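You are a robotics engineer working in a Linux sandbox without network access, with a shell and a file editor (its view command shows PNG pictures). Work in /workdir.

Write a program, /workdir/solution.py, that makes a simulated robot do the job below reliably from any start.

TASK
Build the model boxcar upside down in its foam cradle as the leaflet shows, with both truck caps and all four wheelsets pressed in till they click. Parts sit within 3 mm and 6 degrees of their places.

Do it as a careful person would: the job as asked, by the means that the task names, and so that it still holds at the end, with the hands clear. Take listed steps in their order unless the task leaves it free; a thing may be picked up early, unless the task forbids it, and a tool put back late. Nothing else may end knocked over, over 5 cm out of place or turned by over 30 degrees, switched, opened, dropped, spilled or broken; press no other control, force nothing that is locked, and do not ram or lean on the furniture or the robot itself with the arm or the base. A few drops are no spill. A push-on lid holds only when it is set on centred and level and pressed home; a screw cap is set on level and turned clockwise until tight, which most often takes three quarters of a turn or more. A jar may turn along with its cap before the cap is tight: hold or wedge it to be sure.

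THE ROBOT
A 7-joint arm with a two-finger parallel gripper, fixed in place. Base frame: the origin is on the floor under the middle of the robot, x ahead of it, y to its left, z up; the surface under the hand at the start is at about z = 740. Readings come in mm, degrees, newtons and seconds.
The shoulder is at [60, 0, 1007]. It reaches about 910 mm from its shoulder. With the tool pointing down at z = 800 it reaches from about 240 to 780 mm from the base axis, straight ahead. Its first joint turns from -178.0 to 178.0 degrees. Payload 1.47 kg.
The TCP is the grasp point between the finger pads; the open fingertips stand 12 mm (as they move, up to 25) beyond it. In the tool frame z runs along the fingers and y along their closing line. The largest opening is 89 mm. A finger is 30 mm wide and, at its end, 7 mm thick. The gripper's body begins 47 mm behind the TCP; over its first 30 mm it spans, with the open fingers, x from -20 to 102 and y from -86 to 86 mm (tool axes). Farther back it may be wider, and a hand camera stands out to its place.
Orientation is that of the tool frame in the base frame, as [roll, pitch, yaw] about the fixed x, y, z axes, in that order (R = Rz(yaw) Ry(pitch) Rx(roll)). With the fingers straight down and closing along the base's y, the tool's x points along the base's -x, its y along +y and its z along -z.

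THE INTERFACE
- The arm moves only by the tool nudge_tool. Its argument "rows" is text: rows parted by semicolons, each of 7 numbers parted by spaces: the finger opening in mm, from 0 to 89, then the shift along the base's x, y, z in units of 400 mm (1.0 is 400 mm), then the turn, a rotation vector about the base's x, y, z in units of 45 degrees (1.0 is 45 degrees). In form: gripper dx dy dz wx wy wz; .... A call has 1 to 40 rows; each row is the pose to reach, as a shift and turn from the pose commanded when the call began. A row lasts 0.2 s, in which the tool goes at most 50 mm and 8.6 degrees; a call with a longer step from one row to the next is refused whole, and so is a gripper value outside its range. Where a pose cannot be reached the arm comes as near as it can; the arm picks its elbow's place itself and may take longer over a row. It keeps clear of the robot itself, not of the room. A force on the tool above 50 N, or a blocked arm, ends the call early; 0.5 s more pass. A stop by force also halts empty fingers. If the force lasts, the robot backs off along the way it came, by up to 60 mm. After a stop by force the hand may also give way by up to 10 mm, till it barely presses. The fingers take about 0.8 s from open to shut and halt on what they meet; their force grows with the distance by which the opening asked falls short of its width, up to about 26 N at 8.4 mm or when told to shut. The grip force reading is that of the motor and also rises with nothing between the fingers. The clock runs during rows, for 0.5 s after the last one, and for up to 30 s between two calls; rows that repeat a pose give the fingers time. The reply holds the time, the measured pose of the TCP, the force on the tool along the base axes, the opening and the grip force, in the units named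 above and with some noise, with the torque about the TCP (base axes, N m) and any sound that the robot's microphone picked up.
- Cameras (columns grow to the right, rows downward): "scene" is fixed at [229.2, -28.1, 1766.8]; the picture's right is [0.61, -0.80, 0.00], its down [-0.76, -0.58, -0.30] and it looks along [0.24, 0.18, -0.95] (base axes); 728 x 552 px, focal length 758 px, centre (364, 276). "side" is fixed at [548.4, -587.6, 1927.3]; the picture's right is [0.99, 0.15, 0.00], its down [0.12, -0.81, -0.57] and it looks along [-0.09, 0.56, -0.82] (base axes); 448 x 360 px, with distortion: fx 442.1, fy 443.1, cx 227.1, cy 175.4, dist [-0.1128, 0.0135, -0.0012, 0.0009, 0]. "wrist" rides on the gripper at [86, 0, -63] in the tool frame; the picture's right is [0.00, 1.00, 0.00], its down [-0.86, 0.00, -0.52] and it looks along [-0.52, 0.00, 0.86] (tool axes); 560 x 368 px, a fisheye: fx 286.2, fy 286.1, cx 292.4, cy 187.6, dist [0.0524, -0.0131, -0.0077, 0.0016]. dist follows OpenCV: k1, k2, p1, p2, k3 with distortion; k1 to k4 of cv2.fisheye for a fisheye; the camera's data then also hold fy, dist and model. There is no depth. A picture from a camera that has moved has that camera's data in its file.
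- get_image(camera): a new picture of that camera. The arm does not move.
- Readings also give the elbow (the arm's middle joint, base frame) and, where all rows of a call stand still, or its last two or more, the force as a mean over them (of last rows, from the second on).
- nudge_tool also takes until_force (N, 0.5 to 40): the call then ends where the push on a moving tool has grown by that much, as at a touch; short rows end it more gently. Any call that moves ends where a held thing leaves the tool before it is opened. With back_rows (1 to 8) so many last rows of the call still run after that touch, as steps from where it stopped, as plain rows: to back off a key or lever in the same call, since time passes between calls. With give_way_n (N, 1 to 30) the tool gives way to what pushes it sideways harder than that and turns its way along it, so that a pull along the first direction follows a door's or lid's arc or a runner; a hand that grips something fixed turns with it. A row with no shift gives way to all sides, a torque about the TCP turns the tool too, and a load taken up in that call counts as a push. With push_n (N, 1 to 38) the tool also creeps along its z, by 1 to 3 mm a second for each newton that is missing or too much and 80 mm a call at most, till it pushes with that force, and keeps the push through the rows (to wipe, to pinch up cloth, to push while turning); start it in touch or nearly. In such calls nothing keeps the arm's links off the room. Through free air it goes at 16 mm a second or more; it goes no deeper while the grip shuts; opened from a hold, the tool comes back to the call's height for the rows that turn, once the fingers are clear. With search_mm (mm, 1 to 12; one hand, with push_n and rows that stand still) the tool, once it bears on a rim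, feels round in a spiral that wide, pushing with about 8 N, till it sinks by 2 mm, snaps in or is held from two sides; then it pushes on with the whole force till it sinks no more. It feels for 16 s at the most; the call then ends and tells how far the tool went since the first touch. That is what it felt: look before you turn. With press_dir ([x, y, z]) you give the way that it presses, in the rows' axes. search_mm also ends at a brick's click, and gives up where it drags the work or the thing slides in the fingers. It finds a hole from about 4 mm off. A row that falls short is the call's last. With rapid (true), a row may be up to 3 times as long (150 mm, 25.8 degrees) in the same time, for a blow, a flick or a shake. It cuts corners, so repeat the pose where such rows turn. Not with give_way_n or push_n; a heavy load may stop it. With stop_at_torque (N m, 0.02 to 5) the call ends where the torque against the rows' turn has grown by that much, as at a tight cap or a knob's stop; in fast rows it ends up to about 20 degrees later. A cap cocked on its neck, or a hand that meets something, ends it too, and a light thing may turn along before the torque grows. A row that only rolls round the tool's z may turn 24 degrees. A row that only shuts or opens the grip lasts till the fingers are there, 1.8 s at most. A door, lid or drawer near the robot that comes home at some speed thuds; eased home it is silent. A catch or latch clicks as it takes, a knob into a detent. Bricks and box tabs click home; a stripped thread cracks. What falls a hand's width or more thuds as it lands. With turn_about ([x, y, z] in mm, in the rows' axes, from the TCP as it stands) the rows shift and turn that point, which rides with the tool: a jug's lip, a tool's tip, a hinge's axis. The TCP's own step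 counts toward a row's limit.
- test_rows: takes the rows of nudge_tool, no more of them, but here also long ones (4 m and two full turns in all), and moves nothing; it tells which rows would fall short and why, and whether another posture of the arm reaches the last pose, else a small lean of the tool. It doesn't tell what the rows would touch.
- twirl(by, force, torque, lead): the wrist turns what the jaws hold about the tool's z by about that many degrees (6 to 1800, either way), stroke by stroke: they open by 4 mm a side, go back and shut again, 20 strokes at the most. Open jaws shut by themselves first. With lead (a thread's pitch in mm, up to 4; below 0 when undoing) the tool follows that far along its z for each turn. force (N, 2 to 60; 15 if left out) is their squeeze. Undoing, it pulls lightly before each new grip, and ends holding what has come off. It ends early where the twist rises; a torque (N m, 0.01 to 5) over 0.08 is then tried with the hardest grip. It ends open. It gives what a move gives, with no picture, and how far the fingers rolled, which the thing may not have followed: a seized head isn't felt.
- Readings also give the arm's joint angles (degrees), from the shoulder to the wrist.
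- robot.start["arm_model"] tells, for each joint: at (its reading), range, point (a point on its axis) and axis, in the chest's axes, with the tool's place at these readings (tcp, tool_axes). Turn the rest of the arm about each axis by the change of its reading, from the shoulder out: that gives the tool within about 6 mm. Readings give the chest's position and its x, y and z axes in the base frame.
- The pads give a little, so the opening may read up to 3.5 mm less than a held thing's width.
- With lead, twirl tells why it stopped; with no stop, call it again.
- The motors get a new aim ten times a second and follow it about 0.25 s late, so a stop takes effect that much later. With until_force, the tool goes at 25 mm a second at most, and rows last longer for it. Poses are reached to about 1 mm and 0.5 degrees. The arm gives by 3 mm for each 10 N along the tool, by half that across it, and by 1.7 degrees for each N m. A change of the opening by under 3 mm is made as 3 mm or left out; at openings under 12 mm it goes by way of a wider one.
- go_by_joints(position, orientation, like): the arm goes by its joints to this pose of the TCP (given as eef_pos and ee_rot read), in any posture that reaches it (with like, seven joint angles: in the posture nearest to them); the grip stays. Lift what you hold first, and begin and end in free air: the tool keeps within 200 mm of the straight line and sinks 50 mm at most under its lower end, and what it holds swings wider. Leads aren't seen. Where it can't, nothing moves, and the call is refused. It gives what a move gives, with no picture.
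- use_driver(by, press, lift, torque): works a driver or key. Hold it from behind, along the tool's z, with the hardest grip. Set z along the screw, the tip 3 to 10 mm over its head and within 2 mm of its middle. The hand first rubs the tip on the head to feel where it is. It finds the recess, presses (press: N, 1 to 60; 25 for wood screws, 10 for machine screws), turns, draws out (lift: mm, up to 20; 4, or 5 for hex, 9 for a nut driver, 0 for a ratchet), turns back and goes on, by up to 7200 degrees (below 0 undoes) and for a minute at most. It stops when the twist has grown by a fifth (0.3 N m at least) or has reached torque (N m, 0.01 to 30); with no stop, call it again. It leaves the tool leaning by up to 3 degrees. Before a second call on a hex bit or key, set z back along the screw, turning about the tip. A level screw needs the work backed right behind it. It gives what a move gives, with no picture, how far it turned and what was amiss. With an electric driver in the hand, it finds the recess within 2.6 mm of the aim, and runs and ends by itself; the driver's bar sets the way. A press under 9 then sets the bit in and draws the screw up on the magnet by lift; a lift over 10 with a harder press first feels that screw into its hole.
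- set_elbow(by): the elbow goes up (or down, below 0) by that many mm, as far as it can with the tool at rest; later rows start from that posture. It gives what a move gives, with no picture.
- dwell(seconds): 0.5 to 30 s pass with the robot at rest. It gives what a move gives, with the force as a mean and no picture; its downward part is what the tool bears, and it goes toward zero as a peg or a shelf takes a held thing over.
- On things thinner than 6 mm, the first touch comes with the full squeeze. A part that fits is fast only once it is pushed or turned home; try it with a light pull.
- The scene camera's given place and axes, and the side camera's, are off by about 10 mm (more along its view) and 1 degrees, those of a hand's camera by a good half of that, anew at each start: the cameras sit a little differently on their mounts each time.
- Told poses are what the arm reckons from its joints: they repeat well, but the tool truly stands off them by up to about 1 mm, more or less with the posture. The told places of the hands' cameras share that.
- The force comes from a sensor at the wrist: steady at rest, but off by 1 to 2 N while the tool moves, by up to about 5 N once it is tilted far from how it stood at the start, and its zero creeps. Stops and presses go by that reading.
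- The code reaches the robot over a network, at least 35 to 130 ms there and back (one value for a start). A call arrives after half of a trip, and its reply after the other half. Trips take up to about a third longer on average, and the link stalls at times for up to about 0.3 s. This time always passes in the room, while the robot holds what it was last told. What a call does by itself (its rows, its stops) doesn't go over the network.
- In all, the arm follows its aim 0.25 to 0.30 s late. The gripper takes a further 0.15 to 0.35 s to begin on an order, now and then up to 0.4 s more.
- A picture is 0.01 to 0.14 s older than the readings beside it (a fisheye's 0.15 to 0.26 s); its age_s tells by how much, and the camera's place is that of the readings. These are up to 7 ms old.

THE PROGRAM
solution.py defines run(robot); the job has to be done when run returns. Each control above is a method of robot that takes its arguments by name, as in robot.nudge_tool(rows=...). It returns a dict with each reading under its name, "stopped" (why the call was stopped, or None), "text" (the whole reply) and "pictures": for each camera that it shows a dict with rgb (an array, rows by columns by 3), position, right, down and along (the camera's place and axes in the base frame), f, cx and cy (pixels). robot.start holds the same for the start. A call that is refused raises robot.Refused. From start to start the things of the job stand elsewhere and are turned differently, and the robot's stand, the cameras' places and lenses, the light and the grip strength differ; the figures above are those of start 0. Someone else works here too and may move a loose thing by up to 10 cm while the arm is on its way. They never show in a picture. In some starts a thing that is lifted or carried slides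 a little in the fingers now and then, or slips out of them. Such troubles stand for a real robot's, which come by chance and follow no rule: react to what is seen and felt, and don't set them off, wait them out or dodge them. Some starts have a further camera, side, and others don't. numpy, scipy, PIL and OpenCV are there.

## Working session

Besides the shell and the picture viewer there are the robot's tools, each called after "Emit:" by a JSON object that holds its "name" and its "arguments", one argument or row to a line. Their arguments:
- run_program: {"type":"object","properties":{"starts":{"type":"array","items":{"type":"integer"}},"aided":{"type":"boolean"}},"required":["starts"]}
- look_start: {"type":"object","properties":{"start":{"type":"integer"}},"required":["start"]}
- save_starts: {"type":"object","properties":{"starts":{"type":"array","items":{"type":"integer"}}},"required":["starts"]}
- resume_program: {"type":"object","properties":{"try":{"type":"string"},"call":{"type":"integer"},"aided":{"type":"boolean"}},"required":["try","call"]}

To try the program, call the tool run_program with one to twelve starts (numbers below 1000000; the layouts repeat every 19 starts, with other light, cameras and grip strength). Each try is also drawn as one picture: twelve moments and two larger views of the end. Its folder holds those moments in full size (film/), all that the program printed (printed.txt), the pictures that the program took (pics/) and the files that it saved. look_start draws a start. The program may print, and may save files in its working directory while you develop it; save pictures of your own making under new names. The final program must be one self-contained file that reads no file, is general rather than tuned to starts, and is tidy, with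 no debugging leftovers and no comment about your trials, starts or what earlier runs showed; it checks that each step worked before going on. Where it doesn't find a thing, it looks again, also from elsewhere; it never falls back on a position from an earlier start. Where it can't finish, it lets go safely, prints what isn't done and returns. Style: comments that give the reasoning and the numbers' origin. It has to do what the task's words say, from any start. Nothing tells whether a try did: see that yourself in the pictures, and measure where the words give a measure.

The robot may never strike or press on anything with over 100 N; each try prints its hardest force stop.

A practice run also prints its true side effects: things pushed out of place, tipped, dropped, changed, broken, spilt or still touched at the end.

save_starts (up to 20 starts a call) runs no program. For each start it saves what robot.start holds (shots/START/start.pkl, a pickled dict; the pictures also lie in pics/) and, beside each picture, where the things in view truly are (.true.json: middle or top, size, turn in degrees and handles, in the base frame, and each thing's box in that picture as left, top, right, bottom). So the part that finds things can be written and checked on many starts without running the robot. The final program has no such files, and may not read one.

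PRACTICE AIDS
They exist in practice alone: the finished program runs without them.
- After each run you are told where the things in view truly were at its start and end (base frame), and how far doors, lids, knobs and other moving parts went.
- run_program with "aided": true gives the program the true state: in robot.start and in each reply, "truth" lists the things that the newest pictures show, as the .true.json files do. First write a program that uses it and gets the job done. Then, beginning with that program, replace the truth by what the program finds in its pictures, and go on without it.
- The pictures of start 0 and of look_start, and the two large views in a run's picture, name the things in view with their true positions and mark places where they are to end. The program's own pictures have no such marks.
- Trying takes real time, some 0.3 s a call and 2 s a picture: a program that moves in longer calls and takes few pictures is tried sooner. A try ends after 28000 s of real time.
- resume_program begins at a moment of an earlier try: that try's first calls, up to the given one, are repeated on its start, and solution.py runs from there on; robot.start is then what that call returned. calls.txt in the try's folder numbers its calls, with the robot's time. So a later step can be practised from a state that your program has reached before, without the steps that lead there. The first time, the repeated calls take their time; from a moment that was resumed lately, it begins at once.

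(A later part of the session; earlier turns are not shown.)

```bash
cd /workdir; cat src/a_geom.py src/b_shape.py src/c_parts.py
```

```text
import copy
import functools
import itertools
import re

import cv2
import numpy as np
from scipy.spatial.transform import Rotation


# ---------------------------------------------------------------- poses
# A pose is a 4 x 4 matrix, in mm. Angles are in degrees.

UP = np.array([0.0, 0.0, 1.0])


def pose(place=(0, 0, 0), turn=None):
    T = np.eye(4)
    T[:3, 3] = place
    if turn is not None:
        T[:3, :3] = turn
    return T


def spin(axis, degrees):
    return Rotation.from_euler(axis, degrees, degrees=True).as_matrix()


def flat(x=0.0, y=0.0, z=0.0, yaw=0.0):
    return pose((x, y, z), spin("z", yaw))


def inv(T):
    return pose(-T[:3, :3].T @ T[:3, 3], T[:3, :3].T)


def apply(T, points):
    return np.asarray(points, float) @ T[:3, :3].T + T[:3, 3]


def shifted(T, by):
    return pose(T[:3, 3] + by, T[:3, :3])


def twist(six):
    """The pose for a shift and a rotation vector."""
    return pose(six[:3], Rotation.from_rotvec(six[3:], degrees=True).as_matrix())


def untwist(T):
    return np.r_[T[:3, 3], Rotation.from_matrix(T[:3, :3]).as_rotvec(degrees=True)]


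def yaw_of(T):
    return np.degrees(np.arctan2(T[1, 0], T[0, 0]))


def lean_of(T):
    """The angle between a pose's z axis and the vertical."""
    return np.degrees(np.arccos(np.clip(T[2, 2], -1, 1)))


def wrap(angle, period=360.0):
    return (angle + period / 2) % period - period / 2


def norm(v):
    return np.linalg.norm(v, axis=-1)


def unit(v):
    return v / np.maximum(norm(v), 1e-9)[..., None]


def downward(heading):
    """The tool's axes with the fingers straight down and the camera towards this heading."""
    return spin("z", heading) @ np.diag([1.0, -1.0, -1.0])


# ---------------------------------------------------------------- shapes

class Solid:
    """Outlines (the first is the outer one, the rest are holes), extruded along an axis.

    An outline is a circle (a, b, radius) or an anticlockwise list of corners, in the two
    other axes. With marked_ends, the ends count as edges also where they meet another solid.
    """

    SKIN = 0.04  # edge points stand off by this much, so that a solid doesn't hide its own edges

    def __init__(self, outlines, axis, lo, hi, marked_ends=False):
        self.outlines, self.lo, self.hi = outlines, min(lo, hi), max(lo, hi)
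        self.marked_ends = marked_ends
        self.axes = np.eye(3)[[k for k in range(3) if k != axis] + [axis]]
        loops = []
        for k, outline in enumerate(outlines):
            if np.ndim(outline) == 1:
                t = np.linspace(0, 2 * np.pi, 24, endpoint=False)
                radius = outline[2] / (np.cos(np.pi / 24) if k else 1)
                outline = np.c_[np.cos(t), np.sin(t)] * radius + outline[:2]
            loops.append(np.array(outline, float))
        self.tails = np.vstack(loops)
        self.sides = np.vstack([np.roll(loop, -1, 0) - loop for loop in loops])
        self.corners = np.array([np.r_[c, h] for c in loops[0] for h in (lo, hi)]) @ self.axes

    def covers(self, q):
        """Which plane points lie within the outlines (even-odd rule)."""
        t = (q[:, 1:] - self.tails[:, 1]) / np.where(self.sides[:, 1] == 0, 1e-12, self.sides[:, 1])
        crossed = (t >= 0) & (t < 1) & (q[:, :1] < self.tails[:, 0] + t * self.sides[:, 0])
        return crossed.sum(1) % 2 == 1

    def contains(self, points):
        q = points @ self.axes.T
        return (q[:, 2] > self.lo) & (q[:, 2] < self.hi) & self.covers(q[:, :2] + 1e-7)

    def hides(self, points, eye):
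        """For which points the line of sight from the eye passes through this solid."""
        p = points @ self.axes.T
        d = self.axes @ eye - p
        d[d == 0] = 1e-9
        t0 = (np.r_[self.tails.min(0), self.lo] - p) / d
        t1 = (np.r_[self.tails.max(0), self.hi] - p) / d
        enter = np.maximum(np.minimum(t0, t1).max(1), 0)
        leave = np.minimum(np.maximum(t0, t1).min(1), 1)
        hit = leave > enter
        if hit.any():
            q = (p + d * enter[:, None])[hit, :2] + 1e-7
            run = (d * (leave - enter)[:, None])[hit, :2]
            gap = self.tails - q[:, None]
            det = run[:, :1] * self.sides[:, 1] - run[:, 1:] * self.sides[:, 0]
            det[det == 0] = 1e-12
            s = (gap[..., 0] * self.sides[:, 1] - gap[..., 1] * self.sides[:, 0]) / det
            t = (gap[..., 0] * run[:, 1:] - gap[..., 1] * run[:, :1]) / det
            cuts = ((s > 0) & (s < 1) & (t >= 0) & (t <= 1)).any(1)
            hit[hit] = cuts | self.covers(q + run / 2)
        return hit

    def heights(self, spacing):
        n = max(1, int((self.hi - self.lo) / spacing + 0.37))
        return self.lo + (self.hi - self.lo) * (np.arange(n) + 0.5) / n

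    def edges(self, spacing):
        """Rows of (point, direction, normal of one face, normal of the other) along the edges."""
        rows = []
        for k, outline in enumerate(self.outlines):
            sign = -1 if k else 1
            if np.ndim(outline) == 1:
                n = max(16, int(2 * np.pi * outline[2] / spacing))
                t = (np.arange(n) + 0.5) * 2 * np.pi / n
                rim = [(outline[:2] + outline[2] * o, sign * o) for o in np.c_[np.cos(t), np.sin(t)]]
            else:
                corners = np.array(outline, float)
                sides = np.roll(corners, -1, 0) - corners
                outs = sign * unit(sides[:, ::-1] * [1, -1])
                rim = []
                for corner, side, out, before in zip(corners, sides, outs, np.roll(outs, 1, 0)):
                    n = int(norm(side) / spacing + 0.37)
                    rim += [(corner + side * (i + 0.5) / n, out) for i in range(n)]
                    if before @ side < -0.3 * norm(side):
                        rows += [(np.r_[corner, h], UP, np.r_[before, 0], np.r_[out, 0])
                                 for h in self.heights(spacing)]
            for (q, out), (h, way) in itertools.product(rim, ((self.lo, -1), (self.hi, 1))):
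                if self.marked_ends:
                    h -= way * 3 * self.SKIN
                rows.append((np.r_[q, h], np.r_[-out[1], out[0], 0], np.r_[out, 0], way * UP))
        return np.array(rows) @ self.axes

    def flanks(self, eye, spacing):
        """Rows as from edges, along the two lines where a round solid turns away from the eye."""
        outline = self.outlines[0]
        if np.ndim(outline) != 1:
            return np.zeros((0, 4, 3))
        to_eye = (self.axes @ eye)[:2] - outline[:2]
        if norm(to_eye) < 1.5 * outline[2]:
            return np.zeros((0, 4, 3))
        rows = []
        for way in (-1, 1):
            t = np.arctan2(to_eye[1], to_eye[0]) + way * np.arccos(outline[2] / norm(to_eye))
            out, round_ = np.array([np.cos(t), np.sin(t), 0]), np.array([-np.sin(t), np.cos(t), 0])
            rows += [(np.r_[outline[:2], h] + outline[2] * out, UP, out + 0.1 * round_, out - 0.1 * round_)
                     for h in self.heights(spacing)]
        return np.array(rows) @ self.axes


def box(x0, x1, y0, y1, z0, z1):
    (x0, x1), (y0, y1) = sorted((x0, x1)), sorted((y0, y1))
    return Solid([[(x0, y0), (x1, y0), (x1, y1), (x0, y1)]], 2, z0, z1)


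def oblong(x, y):
    return [(-x, -y), (x, -y), (x, y), (-x, y)]


class Shape:
    """A rigid thing made of solids. The blanks only hide things: they have no edges to be matched."""

    def __init__(self, solids, spacing=1.2, blanks=()):
        self.solids, self.spacing, self.blanks = solids, spacing, list(blanks)
        self.corners = np.vstack([s.corners for s in solids + self.blanks])
        kept = [np.zeros((0, 4, 3))]
        for solid in solids:
            rows = solid.edges(spacing)
            seam = np.zeros(len(rows), bool)
            for other, (a, b) in itertools.product(solids + self.blanks, ((2, 3), (3, 2))):
                if other is not solid:
                    seam |= other.contains(rows[:, 0] + Solid.SKIN * (2 * rows[:, a] - rows[:, b]))
            kept.append(rows[~seam])
        self.rows = np.vstack(kept)

    def hides(self, points, eye):
        hidden = np.zeros(len(points), bool)
        for solid in self.solids + self.blanks:
            hidden |= solid.hides(points, eye)
        return hidden

    def all_edges(self, eye):
        return np.vstack([self.rows] + [s.flanks(eye, self.spacing) for s in self.solids])

    def seen_edges(self, eye):
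        """The edge rows in sight of the eye, and which of them are outline rather than crease."""
        rows = self.all_edges(eye)
        facing = np.einsum("nkj,nj->nk", rows[:, 2:], eye - rows[:, 0]) > 0
        seen = facing.any(1)
        seen[seen] = ~self.hides(rows[seen, 0] + Solid.SKIN * (rows[seen, 2] + rows[seen, 3]), eye)
        return rows[seen], ~facing[seen].all(1), np.flatnonzero(seen)


# ---------------------------------------------------------------- the kit
# All sizes are in mm and were measured by fitting these shapes to close-up pictures. A part's
# frame has z up as the part is to be fitted, with the origin on its underside (a wheelset: its axle).

POST, PIN = 80.0, 30.0      # the tall posts and the short pins, from the body's middle
POST_HEIGHT = 19.0
BODY_HEIGHT = 64.0          # the body's upper face over the table
PLATE, RING, BOLSTER = 3.7, 3.3, 5.0  # thicknesses of what is stacked on a post
SLOT, AXLE = 18.0, 11.0     # a seated axle, in its truck's frame
SIDES = (-1, 1)


def mirrored(half):
    return half + [(-a, b) for a, b in half[::-1]]


BODY = Shape([box(-114, 114, -28, 28, -36, 0)]
             + [Solid([(s * POST, 0, 3.5)], 2, 0, POST_HEIGHT - 0.4) for s in SIDES]
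             + [Solid([(s * PIN, 0, 2.5)], 2, 0, 5) for s in SIDES],
             spacing=1.5, blanks=[box(-122, 122, -36, 36, -BODY_HEIGHT, -35.99)])

SIDE_FRAME = mirrored([(12.2, 0), (25, 5), (24.5, 16), (21.2, 16), (20.1, 14.4), (20.1, 9.7),
                       (16.1, 9.7), (16.1, 14.4), (15, 16)])

KNUCKLE = [(34.4, -6), (41.5, -6), (41.5, -3.7), (39.2, -3.7), (39.2, 2.1), (43.3, 2.1), (43.3, -1.9),
           (46, -1.9), (46, 6), (34.4, 6)]


class Grip:
    """A place on a part where the pads can take it: the hand's turns there, and the part's width.

    The fingertips go down to the point's z, or to the floor at the lowest; the faces reach up to top.
    """

    def __init__(self, point, floor, top, width, turns=(0, 180)):
        self.point, self.floor, self.top, self.width, self.turns = np.array(point, float), floor, top, width, turns


class Kind:
    """A kind of part: how many there are, its shape, its period of symmetry about z, its grips.

    It is fitted with the first of these grips.
    """

    def __init__(self, name, count, shape, period, grips):
        self.name, self.count, self.shape, self.period, self.grips = name, count, shape, period, grips
        self.low, self.high = shape.corners.min(0), shape.corners.max(0)
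        self.middle = (self.low + self.high) / 2

    def bulk(self):
        return np.prod((self.high - self.low)[:2])


WEIGHT = Kind(
    "steel weight", 1,
    Shape([Solid([oblong(43, 11), (PIN, 0, 3), (-PIN, 0, 3)], 2, 0, 9)]), 180,
    [Grip((x, 0, 2), 0.5, 9, 22) for x in (0, -25, 25)])
UNDERFRAME = Kind(
    "underframe", 1,
    Shape([Solid([oblong(113.7, 23), (POST, 0, 4), (-POST, 0, 4)], 2, 0, PLATE), box(-48.2, 48.2, -15, 15, PLATE, 13)]
          + [box(a * 104.7, a * 113.7, b * 4.6, b * 7.5, PLATE, 7) for a in SIDES for b in SIDES], spacing=1.5), 180,
    [Grip((x, 0, 6), 4.3, 13, 30) for x in (0, -28, 28)])
COUPLER = Kind(
    "coupler", 2,
    Shape([Solid([(0, 0, 8.5), (0, 0, 3.9)], 2, 0, RING), box(7, 34.4, -4, 4, 0, RING),
           Solid([KNUCKLE], 2, 0, 10)], spacing=0.8), 360,
    [Grip((0, 0, 0.5), 0.5, RING, 17), Grip((38, 0, 2), 0.5, 10, 12), Grip((18.75, 0, 0.5), 0.5, RING, 54.5, (90, 270))])
TRUCK = Kind(
    "truck frame", 2,
    Shape([Solid([oblong(7, 20), (0, 0, 4)], 2, 0, BOLSTER)]
          + [Solid([SIDE_FRAME], 1, s * 20, s * 24) for s in SIDES], spacing=0.8), 180,
    [Grip((0, 0, 5), 0.5, 16, 48), Grip((0, 0, 0.8), 0.5, BOLSTER, 14, (90, 270))]
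    + [Grip((0, s * 22, 7), 6, 16, 4) for s in SIDES])
CAP = Kind(
    "truck cap", 2, Shape([Solid([(0, 0, 7)], 2, 0, 10.7)], spacing=0.8), 0,
    [Grip((0, 0, 3), 0.5, 10.7, 14, range(0, 360, 15))])
WHEELSET = Kind(
    "wheelset", 4,
    Shape([Solid([(0, 0, 2.25)], 1, -14.75, 14.75, marked_ends=True)]
          + [Solid([(0, 0, radius)], 1, s * a, s * b) for s in SIDES
             for radius, a, b in ((10.5, 14.75, 15.75), (9.5, 15.75, 18.7), (1.4, 18.7, 25))], spacing=0.8), 180,
    [Grip((0, 0, 3.3), 3.3, 9.5, 37.4)] + [Grip((0, s * 8, -7), -10, 1, 21, (90, 270)) for s in SIDES])
HOLDER = Kind("wheelset holder", 1, Shape([box(-88, 88, -26, 26, 0, 7)], spacing=2), 180, [])
KINDS = (UNDERFRAME, TRUCK, WEIGHT, COUPLER, WHEELSET, CAP, HOLDER)


def tip_length(opening):
    """How far the fingertips stand beyond the TCP: they swing on 55 mm links (checked by touch)."""
    return np.sqrt(55.0**2 - (opening / 2 - 9.0) ** 2) - 29.8


# A finger's outline from its tip up: (from, to, thickness behind the pad's face).
FINGER = ((0, 18, 7), (18, 38, 14), (38, 54, 22), (52, 80, 42))


@functools.lru_cache(None)
def finger_screen(opening):
    """What the fingers hide from the hand's camera, a millimetre too large all round."""
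    tip, y = tip_length(opening), opening / 2
    return Shape([], blanks=[box(-16.5, 16.5, s * (y - 0.5), s * (y + thick + 1), tip - top, tip - foot + 1)
                             for s in SIDES for foot, top, thick in FINGER])
```

```bash
cd /workdir; cat src/d_fit.py src/e_room.py
```

```text
# ---------------------------------------------------------------- fitting shapes to pictures

class Guess:
    """A pose to be fitted, with the spread of what is known beforehand (mm and degrees, own axes)."""

    def __init__(self, T, spread):
        self.T, self.prior, self.spread = T.copy(), T.copy(), np.array(spread, float)


def told_pose(picture):
    axes = np.c_[picture["right"], picture["down"], picture["along"]]
    return pose(picture["position"], Rotation.from_matrix(axes).as_matrix())


class View:
    """A picture with its lens, the tool's pose and the opening of the fingers at that moment."""

    def __init__(self, picture, tool, mount, opening=None):
        self.rgb = np.asarray(picture["rgb"], np.float32)[..., :3]
        self.focal = np.array([picture["f"], picture.get("fy", picture["f"])])
        self.centre = np.array([picture["cx"], picture["cy"]])
        self.fisheye = picture.get("model") == "fisheye"
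        self.dist = np.array(picture.get("dist", np.zeros(5)), float)
        self.tool, self.mount, self.opening = tool, mount, opening
        self.slack = Guess(np.eye(4), [1e-4] * 6)
        # The root evens out the grain. Differences of hue count double: they have a third of the grain.
        tones = cv2.GaussianBlur(np.sqrt(self.rgb + 8) * 16, (0, 0), 0.5)
        self.tones = 2 * tones - tones.mean(-1, keepdims=True)

    def tensor(self):
        """The structure tensor: the local means of gx gx, gx gy and gy gy, over all colours."""
        gx, gy = (cv2.Sobel(self.tones, -1, *order) / 8 for order in ((1, 0), (0, 1)))
        return cv2.GaussianBlur(np.dstack([(a * b).sum(-1) for a, b in ((gx, gx), (gx, gy), (gy, gy))]), (0, 0), 1)

    def camera(self):
        return self.tool @ self.slack.T @ self.mount.T

    def project(self, points):
        """Pixels for points in the camera's frame."""
        x, z, k = points[..., :2], points[..., 2:], self.dist
        if self.fisheye:
            t = np.arctan2(norm(x)[..., None], z)
            q = unit(x) * t * (1 + k[0] * t**2 + k[1] * t**4 + k[2] * t**6 + k[3] * t**8)
        else:
            q = x / np.maximum(z, 1e-3)
            r2 = np.minimum(norm(q)[..., None] ** 2, 2.0)
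            q = q * (1 + k[0] * r2 + k[1] * r2**2 + k[4] * r2**3)
        return q * self.focal + self.centre

    def pixels(self, points):
        """Pixels for points in the base frame."""
        return self.project(apply(inv(self.camera()), points))

    def framed(self, uv, margin=3):
        height, width = self.rgb.shape[:2]
        inside = (uv >= margin).all(-1) & (uv <= np.array([width, height]) - 1 - margin).all(-1)
        # The fisheye's corners are black from about 1.05 focal lengths out.
        return inside & (norm((uv - self.centre) / self.focal) < 1.0)


def sample(image, uv):
    """Bilinear samples of a picture at an array of pixels."""
    x = np.clip(uv[..., 0], 0, image.shape[1] - 1.001)
    y = np.clip(uv[..., 1], 0, image.shape[0] - 1.001)
    i, j = y.astype(int), x.astype(int)
    a, b = (y - i)[..., None], (x - j)[..., None]
    return ((image[i, j] * (1 - b) + image[i, j + 1] * b) * (1 - a)
            + (image[i + 1, j] * (1 - b) + image[i + 1, j + 1] * b) * a)


def sharpness(tensor, normals, grain):
    """How much of the change in the picture runs along these normals, 0 to 1; little if it is faint."""
    (xx, xy, yy), (x, y) = np.moveaxis(tensor, -1, 0), np.moveaxis(normals, -1, 0)
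    return (xx * x * x + 2 * xy * x * y + yy * y * y) / (xx + yy + grain)


class Sighting:
    """One shape in one view. Its guess is in the tool's frame if it is held, else in the base frame.

    The screens are other sightings in that view which may stand in front of it.
    """

    def __init__(self, view, shape, guess, held=False, screens=()):
        self.view, self.shape, self.guess, self.held, self.screens = view, shape, guess, held, list(screens)

    def in_camera(self):
        camera = self.view.mount.T if self.held else self.view.camera()
        return inv(camera) @ self.guess.T

    def outline(self):
        """Finds the edge points in sight, their pixels, and the outward normals in the picture."""
        view, T = self.view, self.in_camera()
        rows, outer, self.index = self.shape.seen_edges(inv(T)[:3, 3])
        points = apply(T, rows[:, 0])
        uv = view.project(points)
        seen = view.framed(uv) & (points[:, 2] > 10)
        screens = [(s.shape, s.in_camera()) for s in self.screens]
        if view.opening is not None:
            screens.append((finger_screen(round(view.opening)), inv(view.mount.T)))
        for shape, S in screens:
            seen[seen] = ~shape.hides(apply(inv(S), points[seen]), inv(S)[:3, 3])
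        rows, points, self.uv = rows[seen], points[seen], uv[seen]
        self.points, self.outer, self.index = rows[:, 0], outer[seen], self.index[seen]
        along = view.project(points + 0.1 * rows[:, 1] @ T[:3, :3].T) - self.uv
        outward = view.project(points + 0.1 * (rows[:, 2] + rows[:, 3]) @ T[:3, :3].T) - self.uv
        self.normals = unit(along[:, ::-1] * [1, -1])
        self.normals *= np.where((self.normals * outward).sum(1) < 0, -1, 1)[:, None]
        # Points that crowd on one pixel (far or foreshortened edges) share a single vote.
        self.share = np.minimum(1.0, norm(along) * 10 * self.shape.spacing / 2)
        return self

    def contrast(self, steps):
        """The change of colour per pixel across each edge point, at these distances from it."""
        uv = self.uv[:, None] + self.normals[:, None] * steps[:, None]
        across = self.normals[:, None] * 0.5
        along = across[..., ::-1] * [2, -2]
        change = sum(sample(self.view.tones, uv + k * along + across)
                     - sample(self.view.tones, uv + k * along - across) for k in (-1, 0, 1))
        return norm(change) / 3

    def match(self, reach):
        """Pairs each edge point with the likeliest edge in the picture within so many pixels."""
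        self.outline()
        steps = np.arange(-np.ceil(reach) - 1, np.ceil(reach) + 1.1, 0.5)
        c = self.contrast(steps)
        peaks = (c[:, 1:-1] >= c[:, :-2]) & (c[:, 1:-1] > c[:, 2:])
        k = 1 + np.argmax(peaks * np.sqrt(c[:, 1:-1]) * np.exp(-(steps[1:-1] / reach) ** 2), axis=1)
        i = np.arange(len(k))
        before, peak, after = c[i, k - 1], c[i, k], c[i, k + 1]
        self.gaps = steps[k] + 0.25 * np.clip((after - before) / (2 * peak - before - after + 1e-6), -1, 1)
        self.targets = self.uv + self.normals * self.gaps[:, None]
        # Grain and soft shadows change by up to 3 levels a pixel, true edges by 6 and more.
        self.strength = peaks.any(1) * peak**4 / (peak**4 + 5.0**4)
        self.weights = self.strength * self.share * np.where(self.outer, 1.0, 0.3)

    def equations(self, scale):
        """The residuals, their robust weights, and their slopes by each guess that they depend on."""
        view, T = self.view, self.in_camera()
        points = apply(T, self.points)
        uv = view.project(points)
        residuals = ((self.targets - uv) * self.normals).sum(1)
        slope = np.stack([((view.project(points + 0.01 * e) - uv) * self.normals).sum(1) * 100
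                          for e in np.eye(3)], axis=1)

        def by_twist(frame):
            g = slope @ frame[:3, :3]
            return np.c_[g, np.radians(np.cross(apply(inv(frame), points), g))]

        slopes = {self.guess: by_twist(T), view.mount: -by_twist(np.eye(4))}
        if not self.held:
            slopes[view.slack] = -by_twist(inv(view.mount.T))
        return residuals, self.weights / (1 + (residuals / scale) ** 2) ** 2, slopes

    def hunt(self, moves):
        """Moves the guess by the one of these moves that puts the most of the outline on edges."""
        if not len(self.outline().points):
            return
        T, moves = self.in_camera(), np.array(moves)
        every = len(self.points) // 150 + 1
        points = np.einsum("nij,mj->nmi", (T @ moves)[:, :3], np.c_[self.points, np.ones(len(self.points))][::every])
        tensor = cv2.remap(self.view.tensor, self.view.project(points).astype(np.float32), None, cv2.INTER_LINEAR)
        votes = (self.share * np.where(self.outer, 1.0, 0.3))[::every]
        scores = sharpness(tensor, self.normals[::every], 20) ** 2 @ votes
        self.guess.T = self.guess.prior = self.guess.T @ moves[scores.argmax()]

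    def agreement(self):
        """The share of the outline that lies within about a pixel of an edge in the picture."""
        self.match(1.5)
        votes = self.share * self.outer
        return (votes * self.strength * np.exp(-self.gaps**2 / 2)).sum() / max(votes.sum(), 8.0)


def fit(sightings, guesses, reaches=(5, 3, 2, 1.5, 1.5)):
    """Moves the guesses till the shapes lie on their edges: Gauss-Newton with a shrinking search."""
    at = {g: slice(6 * k, 6 * k + 6) for k, g in enumerate(guesses)}
    for reach in reaches:
        for sighting in sightings:
            sighting.match(reach)
        for _ in range(3):
            H = np.diag(np.concatenate([g.spread**-2.0 for g in guesses]))
            b = H @ np.concatenate([untwist(inv(g.T) @ g.prior) for g in guesses])
            for sighting in sightings:
                residuals, weights, slopes = sighting.equations(0.8 * reach)
                slopes = {g: J for g, J in slopes.items() if g in at}
                for g, J in slopes.items():
                    b[at[g]] += J.T @ (weights * residuals)
                    for h, K in slopes.items():
                        H[at[g], at[h]] += J.T @ (K * weights[:, None])
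            step = np.linalg.solve(H, b)
            for g in guesses:
                g.T = g.T @ twist(step[at[g]])
    return np.sqrt(np.diag(np.linalg.inv(H))).reshape(-1, 6)


# ---------------------------------------------------------------- clearance
# A block is a box in space, as four rows: its middle and its three half edges.

def block(x0, x1, y0, y1, z0, z1):
    low, high = np.array([x0, y0, z0], float), np.array([x1, y1, z1], float)
    return np.vstack([(low + high) / 2, np.diag(abs(high - low) / 2)])


def placed(T, blocks):
    moved = np.reshape(blocks, (-1, 4, 3)) @ T[:3, :3].T
    moved[:, 0] += T[:3, 3]
    return moved


def bounds(solid):
    return block(*np.c_[solid.corners.min(0), solid.corners.max(0)].ravel())


@functools.lru_cache(None)
def blocks_of(shape):
    return np.array([bounds(solid) for solid in shape.solids])


def parting(a, b, axes):
    """The widest gap between blocks a and b along any of these axes; below 0 where they overlap."""
    def along(rows):
        return abs(axes @ np.swapaxes(rows, -1, -2)).sum(-1)

    gaps = along(a[..., :1, :] - b[..., :1, :]) - along(a[..., 1:, :]) - along(b[..., 1:, :])
    return np.where(norm(axes) > 0.5, gaps, -np.inf).max(-1)


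def clearance(moving, standing, enough=25.0):
    """The least gap between two sets of blocks, by the separating axis test."""
    near = parting(moving[:, None], standing[None], unit(standing[None, :, 1:])) < enough
    if not near.any():
        return enough
    a, b = (blocks[k] for blocks, k in zip((moving, standing), np.nonzero(near)))
    A, B = unit(a[:, 1:]), unit(b[:, 1:])
    across = np.cross(A[:, :, None], B[:, None]).reshape(-1, 9, 3)
    across = unit(across) * (norm(across) > 1e-3)[..., None]
    return min(enough, parting(a, b, np.concatenate([A, B, across], axis=1)).min())


SHOULDER = np.array([60.0, 0.0, 1007.0])


def wrist_frame(tool):
    """The frame of the wrist's bend, with x towards the shoulder: 247 mm up the tool and 76 mm off it."""
    back = -tool[:3, 2]
    foot = tool[:3, 3] + 247 * back
    inward = unit(SHOULDER - foot - back * ((SHOULDER - foot) @ back))
    return pose(foot + 76 * inward, np.c_[inward, np.cross(back, inward), back])


def in_reach(tool):
    """The upper arm and the forearm span 649 mm when straight; both ends of their range are avoided."""
    return 150 < norm(wrist_frame(tool)[:3, 3] - SHOULDER) < 636


def finger_blocks(opening):
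    tip, y = tip_length(opening), opening / 2
    return np.array([block(-15, 15, s * y, s * (y + thick), tip - top, tip - foot)
                     for s in SIDES for foot, top, thick in FINGER])


def hand_blocks(tool, opening):
    """The fingers, the palm, the camera, the last joint and the housing of the wrist's bend.

    The first are known well. The rest, measured from afar, have 4 mm and more to spare.
    """
    hand = [block(-24, 24, -58, 58, -77, -45), block(-44, 44, -61, 61, -150, -77),
            block(0, 105, -24, 24, -100, -45), block(-52, 52, -52, 52, -300, -150)]
    return np.vstack([placed(tool, np.vstack([finger_blocks(opening), hand])),
                      placed(wrist_frame(tool), block(-60, 65, -65, 120, -60, 60))])


# The cradle is fixed to the bench, so the furniture is known once the body has been found. The
# bench's frame lies on the table under the body's middle, with x along the body to the right and
# y towards the wall. Each block has about 5 mm to spare.
TABLE_LOW, TABLE_HIGH = np.array([-395.0, -214.0]), np.array([430.0, 207.0])
CRADLE = np.array([block(-126, 126, -40, 40, 0, 29), block(-115, 115, -29, 29, 0, BODY_HEIGHT)]
                  + [block(s * POST - 4, s * POST + 4, -4, 4, 0, BODY_HEIGHT + POST_HEIGHT) for s in SIDES])
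FURNITURE = np.array([
    block(-900, 1200, 202, 400, -700, 1200),  # wall
    block(-900, -410, -215, 400, -700, 1200),  # shelving on the left
    block(429, 700, -43, 2, 0, 90), block(429, 700, 28, 75, 0, 118),  # bridge piers on the right
    block(440, 700, -120, -70, 0, 66), block(478, 700, -214, -120, 0, 90),  # abutment, signal
    block(490, 1200, -70, 207, 0, 330)])  # the next kit with its leaflet
TABLE_TOP = block(-410, 1200, -214, 207, -60, -3)  # sunk by 3 mm, as fingertips may come right down

# The leaflet leans back by 18 degrees. Its frame lies on the middle of its foot, with z up the sheet.
LEAFLET_LEAN = pose(turn=spin("x", -18))
LEAFLET_WIDTH, LEAFLET_HEIGHT = 420.0, 305.0


def leaflet_blocks(foot, spare=4.0):
    """The sheet, and its prop behind it as four steps."""
    x = LEAFLET_WIDTH / 2 + spare
    prop = [block(-x, x, 23 * k + 25, 140, 0, 72 * k + 72) for k in range(4)]
    return np.vstack([placed(foot @ LEAFLET_LEAN, block(-x, x, -3, 30, 0, LEAFLET_HEIGHT + 4)), placed(foot, prop)])
```

```bash
cd /workdir; cat src/f_arm.py src/g_pilot.py
```

```text
# ---------------------------------------------------------------- the arm

class Trouble(Exception):
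    """A step did not work; the text says why."""


def azimuth(tool):
    x, y, _ = wrist_frame(tool)[:3, 3] - SHOULDER
    return np.degrees(np.arctan2(y, x))


def swing_and_heading(tool):
    """Splits the tool's turn into a heading, followed by a swing (a rotation vector) off the plumb."""
    axis = np.cross(-UP, tool[:3, 2])
    swing = unit(axis) * np.arctan2(norm(axis), -tool[2, 2])
    return swing, yaw_of(Rotation.from_rotvec(-swing).as_matrix() @ tool[:3, :3])


def wind(tool):
    """About what the last joint reads in this pose. It ends at 175 degrees either way."""
    return wrap(azimuth(tool) - swing_and_heading(tool)[1])


def stride(start, end, step, wound=None):
    """Poses from start (left out) to end, turning the way that keeps the last joint in its range."""
    (swing0, heading0), (swing1, heading1) = swing_and_heading(start), swing_and_heading(end)
    wind0 = wind(start) if wound is None else wound + wrap(wind(start) - wound)
    turn = wrap(azimuth(end) - azimuth(start)) + wind0 - wind(end)
    if abs(wrap(heading1 - heading0)) < 8:
        turn = wrap(heading1 - heading0)
    degrees = np.hypot(turn, np.degrees(norm(swing1 - swing0)))
    count = int(max(1, np.ceil(norm(end[:3, 3] - start[:3, 3]) / step), np.ceil(degrees / 7)))
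    return [pose(start[:3, 3] + t * (end - start)[:3, 3],
                 Rotation.from_rotvec(swing0 + t * (swing1 - swing0)).as_matrix() @ downward(heading0 + t * turn))
            for t in np.arange(1, count + 1) / count]


class Arm:
    """Moves in absolute poses. The robot's rows count from the pose last commanded, the aim."""

    def __init__(self, robot):
        self.robot, self.heard = robot, []
        self.note(robot.start)
        self.aim, self.opening = self.tool, min(89.0, self.width)
        self.told_mount = inv(self.tool) @ told_pose(robot.start["pictures"]["wrist"])
        self.mount = Guess(self.told_mount, [8, 8, 8, 0.6, 0.6, 0.6])

    def note(self, reply):
        self.tool = pose(reply["eef_pos"], Rotation.from_euler("xyz", reply["ee_rot"], degrees=True).as_matrix())
        self.width, self.stopped = reply["width"], reply["stopped"]
        self.wound, self.elbow = reply["joint angles"][6], np.array(reply["elbow"])
        self.heard += re.findall("snap|click|pop", str(reply.get("heard")))

    def rows(self, poses):
        rows, last = [], np.zeros(3)
        for T in poses:
            turn = Rotation.from_matrix(T[:3, :3] @ self.aim[:3, :3].T).as_rotvec(degrees=True)
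            # Past half a turn the rotation vector has to run on, not flip over.
            last = min(turn, turn - 360 * unit(turn), key=lambda vector: norm(vector - last))
            values = (self.opening, *(T[:3, 3] - self.aim[:3, 3]) / 400, *last / 45)
            rows.append(" ".join(f"{value:.6f}" for value in values))
        return "; ".join(rows)

    def can_follow(self, poses):
        every = len(poses) // 40 + 1
        return "would fall short" not in self.robot.test_rows(rows=self.rows(poses[::-every][::-1]))["text"]

    def follow(self, poses, **options):
        """Runs through the poses, a row each, and tells whether nothing ended that early."""
        for k in range(0, len(poses), 36):
            some = poses[k:k + 36]
            self.note(self.robot.nudge_tool(rows=self.rows(some), **options))
            start, self.aim = self.aim, some[-1]
            miss = untwist(inv(self.aim) @ self.tool)
            if "on the row's line" in str(self.stopped):
                # Such moves are straight, and the aim stays on their line, as far along as the tool got.
                way = unit((self.aim - start)[:3, 3])
                self.aim = shifted(self.aim, way * (way @ (self.tool - self.aim)[:3, 3]))
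                return False
            if self.stopped or norm(miss[:3]) > 4 or norm(miss[3:]) > 3:
                self.aim = self.tool
                return False
        return True

    def go(self, goal, step=30, rest=1, **options):
        return self.follow(stride(self.aim, goal, step, self.wound) + [goal] * rest, **options)

    def rise(self, height, step=15):
        return self.go(shifted(self.aim, height * UP), step)

    def feel(self, shift, force, step=1.0):
        """Shifts by this much at most, and tells whether it met that force on the way."""
        self.go(shifted(self.aim, shift), step, rest=0, until_force=force)
        return bool(self.stopped)

    def push(self, force, **options):
        """Pushes along the fingers with this force. The aim sinks meanwhile, by the arm's give."""
        self.note(self.robot.nudge_tool(rows=self.rows([self.aim] * 4), push_n=force, **options))

    def ease_off(self, height):
        """Rises from a push, and takes the aim afresh from where the arm then is."""
        self.note(self.robot.nudge_tool(rows=self.rows([shifted(self.aim, k * UP) for k in np.linspace(2, height, 8)]
                                                       + [shifted(self.aim, height * UP)] * 2)))
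        self.aim = self.tool

    def jaws(self, opening):
        self.opening = float(np.clip(opening, 0, 89))
        return self.follow([self.aim] * 3)

    def look(self):
        picture = self.robot.get_image(camera="wrist")["pictures"]["wrist"]
        return View(picture, told_pose(picture) @ inv(self.told_mount), self.mount, self.width)


# ---------------------------------------------------------------- ways over the bench

class Thing:
    """A part of the kit where it was last seen."""

    def __init__(self, kind, T, score=1.0, fitted=False):
        self.kind, self.T, self.score, self.fitted = kind, T, score, fitted

    def middle(self):
        return apply(self.T, self.kind.middle)

    def blocks(self):
        return placed(self.T, blocks_of(self.kind.shape))

    def overlaps(self, other):
        """Whether the two can't both be there. Parts may lie on the holder."""
        if (self.kind is HOLDER) != (other.kind is HOLDER):
            return False
        twins = self.kind is other.kind and norm(self.middle() - other.middle()) < 10
        return twins or clearance(self.blocks(), other.blocks()) < -3


class Bench:
    """What is known of the workplace."""

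    def __init__(self, body):
        self.set_body(body)
        self.leaflet = None
        self.things = []

    def set_body(self, body):
        # The wall is on the far side from the robot.
        if apply(inv(body), SHOULDER)[1] > 0:
            body = body @ flat(yaw=180)
        self.body, self.frame = body, body @ flat(z=-BODY_HEIGHT)
        self.level = self.frame[2, 3]
        xs, ys = (np.arange(low + 5, high, 15.0) for low, high in zip(TABLE_LOW, TABLE_HIGH))
        self.cells = apply(self.frame, grid_of(xs, ys))
        self.unseen = np.ones(self.cells.shape[:2])

    def leaflet_blocks(self):
        if self.leaflet is None:  # till it is measured, all the room behind the cradle is its own
            return leaflet_blocks(self.frame @ flat(y=45), spare=120)
        return leaflet_blocks(self.leaflet)

    def fixed_blocks(self):
        return np.vstack([placed(self.frame, np.vstack([[TABLE_TOP], CRADLE, FURNITURE])), self.leaflet_blocks()])

    def blocks(self, without=()):
        return np.vstack([self.fixed_blocks()] + [t.blocks() for t in self.things if t not in without])

    def loose(self, kind):
        return [thing for thing in self.things if thing.kind is kind and not thing.fitted]

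    def forget(self, thing):
        self.things = [other for other in self.things if other is not thing]

    def over_table(self, points, margin=0.0):
        xy = apply(inv(self.frame), points)[..., :2]
        return (xy > TABLE_LOW + margin).all(-1) & (xy < TABLE_HIGH - margin).all(-1)


def least(values, floor):
    """The least of the values, or None as soon as one is under the floor."""
    result = np.inf
    for value in values:
        if value < floor:
            return None
        result = min(result, value)
    return result


class Pilot:
    """Takes the hand, and what it holds, from place to place without touching anything."""

    def __init__(self, arm, bench):
        self.arm, self.bench = arm, bench
        self.held, self.in_hand = None, None  # the thing, and its pose in the tool's frame

    def gap(self, tool, opening, obstacles):
        moving = hand_blocks(tool, opening)
        if self.held:
            moving = np.vstack([moving, placed(tool @ self.in_hand, blocks_of(self.held.kind.shape))])
        return clearance(moving, obstacles)

    def ways(self, start, goal):
        """Lists of corners, straight over or by way of the bench's front, the best first."""
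        def raised(T, height):
            return shifted(T, max(0.0, self.bench.level + height - T[2, 3]) * UP)

        def in_front(T, height, y):
            x = np.clip(apply(inv(self.bench.frame), T[:3, 3])[0], -250, 250)
            return pose(apply(self.bench.frame, (x, y, height)), T[:3, :3])

        def cost(corners):
            # A part is carried low, so that it has not far to fall.
            places = np.array([T[:3, 3] for T in [start] + corners])
            heights = (places[1:, 2] + places[:-1, 2]) / 2 - self.bench.level
            return norm(np.diff(places, axis=0)) @ (heights - 45 if self.held else np.ones(len(heights)))

        ways = []
        # With the TCP 72 mm up, the fingertips and a held part pass over all that lies on the table.
        for height in (72, 90, 110, 135, 170, 220):
            first, last = raised(start, height), raised(goal, height)
            ways.append([first, last, goal])
            for y in (-85, -140):
                leave = [in_front(start, first[2, 3] - self.bench.level, y), in_front(start, height, y)]
                enter = [in_front(goal, height, y), in_front(goal, last[2, 3] - self.bench.level, y)]
                ways += [[first, *between, last, goal] for between in (enter, leave, leave + enter)]
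        return sorted(ways, key=cost)

    def route(self, goal, opening):
        """The rows of the best way that is clear and in reach, or None."""
        arm, obstacles = self.arm, self.bench.blocks(without=[self.held])
        tight = min(10.0, *(self.gap(T, opening, obstacles) - 1 for T in (arm.aim, goal)))
        refused = 0
        for corners in self.ways(arm.aim, goal):
            rows = []
            for a, b in zip([arm.aim] + corners, corners):
                if np.allclose(a, b, atol=1e-3):
                    continue
                wound = None if rows else arm.wound
                # The hand turns only with 10 mm to spare; it enters and leaves a tight spot straight and slowly.
                turns = norm(untwist(inv(a) @ b)[3:]) > 8
                gap = least((self.gap(T, opening, obstacles) if in_reach(T) else -99 for T in stride(a, b, 10, wound)),
                            10 if turns else tight)
                if gap is None:
                    break
                rows += stride(a, b, 32 if gap >= 10 else 14, wound) + [b]  # the repeat keeps the corner from being cut
            else:
                if not rows or arm.can_follow(rows):
                    return rows + [goal]
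                refused += 1
                if refused == 3:
                    break
        return None

    def travel(self, goal, opening=None):
        """Goes there by a clear way, if there is one, and tells whether it arrived."""
        arm = self.arm
        self.raise_elbow()
        rows = self.route(goal, arm.width if opening is None else min(opening, arm.width))
        if rows is None:
            return False
        if opening is not None and opening < arm.opening:
            arm.jaws(opening)
        return arm.follow(rows) and (opening is None or opening == arm.opening or arm.jaws(opening))

    def raise_elbow(self):
        """The arm lets its elbow drift sideways, where it would come near the shelving."""
        outward = unit((wrist_frame(self.arm.tool)[:3, 3] - SHOULDER) * [1, 1, 0])
        if abs(np.cross(UP, outward) @ (self.arm.elbow - SHOULDER)) > 70:
            self.arm.note(self.arm.robot.set_elbow(by=100))

    def viewpoints(self, point, distance, heading=None):
        """Poses that show this point in the part of the picture that the fingers leave free, best first."""
        # That part reaches from -6 to 43 degrees off the tool's z.
        camera = self.arm.mount.T[:3, 3]
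        in_tool = camera + distance * spin("y", -20) @ UP
        wish = swing_and_heading(self.arm.aim)[1] if heading is None else heading
        outward = np.cross(unit((point - SHOULDER) * [1, 1, 0]), UP)
        options = []
        for turn, pitch, lean in itertools.product(range(0, 360, 30), (0, 20), (0, 15, 30)):
            axes = Rotation.from_rotvec(lean * outward, degrees=True).as_matrix()
            axes = axes @ downward(wish + turn) @ spin("y", pitch)
            T = pose(point - axes @ in_tool, axes)
            slant = np.degrees(np.arccos(unit(apply(T, camera) - point)[2]))
            cost = slant + 0.3 * lean + abs(wrap(turn)) * (0.05 if heading is None else 0.5)
            if in_reach(T) and abs(wind(T)) < 135:
                options.append((cost, T))
        obstacles = self.bench.blocks(without=[self.held])
        for _, T in sorted(options, key=lambda option: option[0]):
            if self.gap(T, 89, obstacles) > 20:
                yield T

    def look_at(self, point, distance, heading=None):
        """A picture of this point from about so far away, or None where the hand can't get to see it."""
        for T in itertools.islice(self.viewpoints(point, distance, heading), 4):
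            if self.travel(T, 89):
                return self.arm.look()
        return None
```

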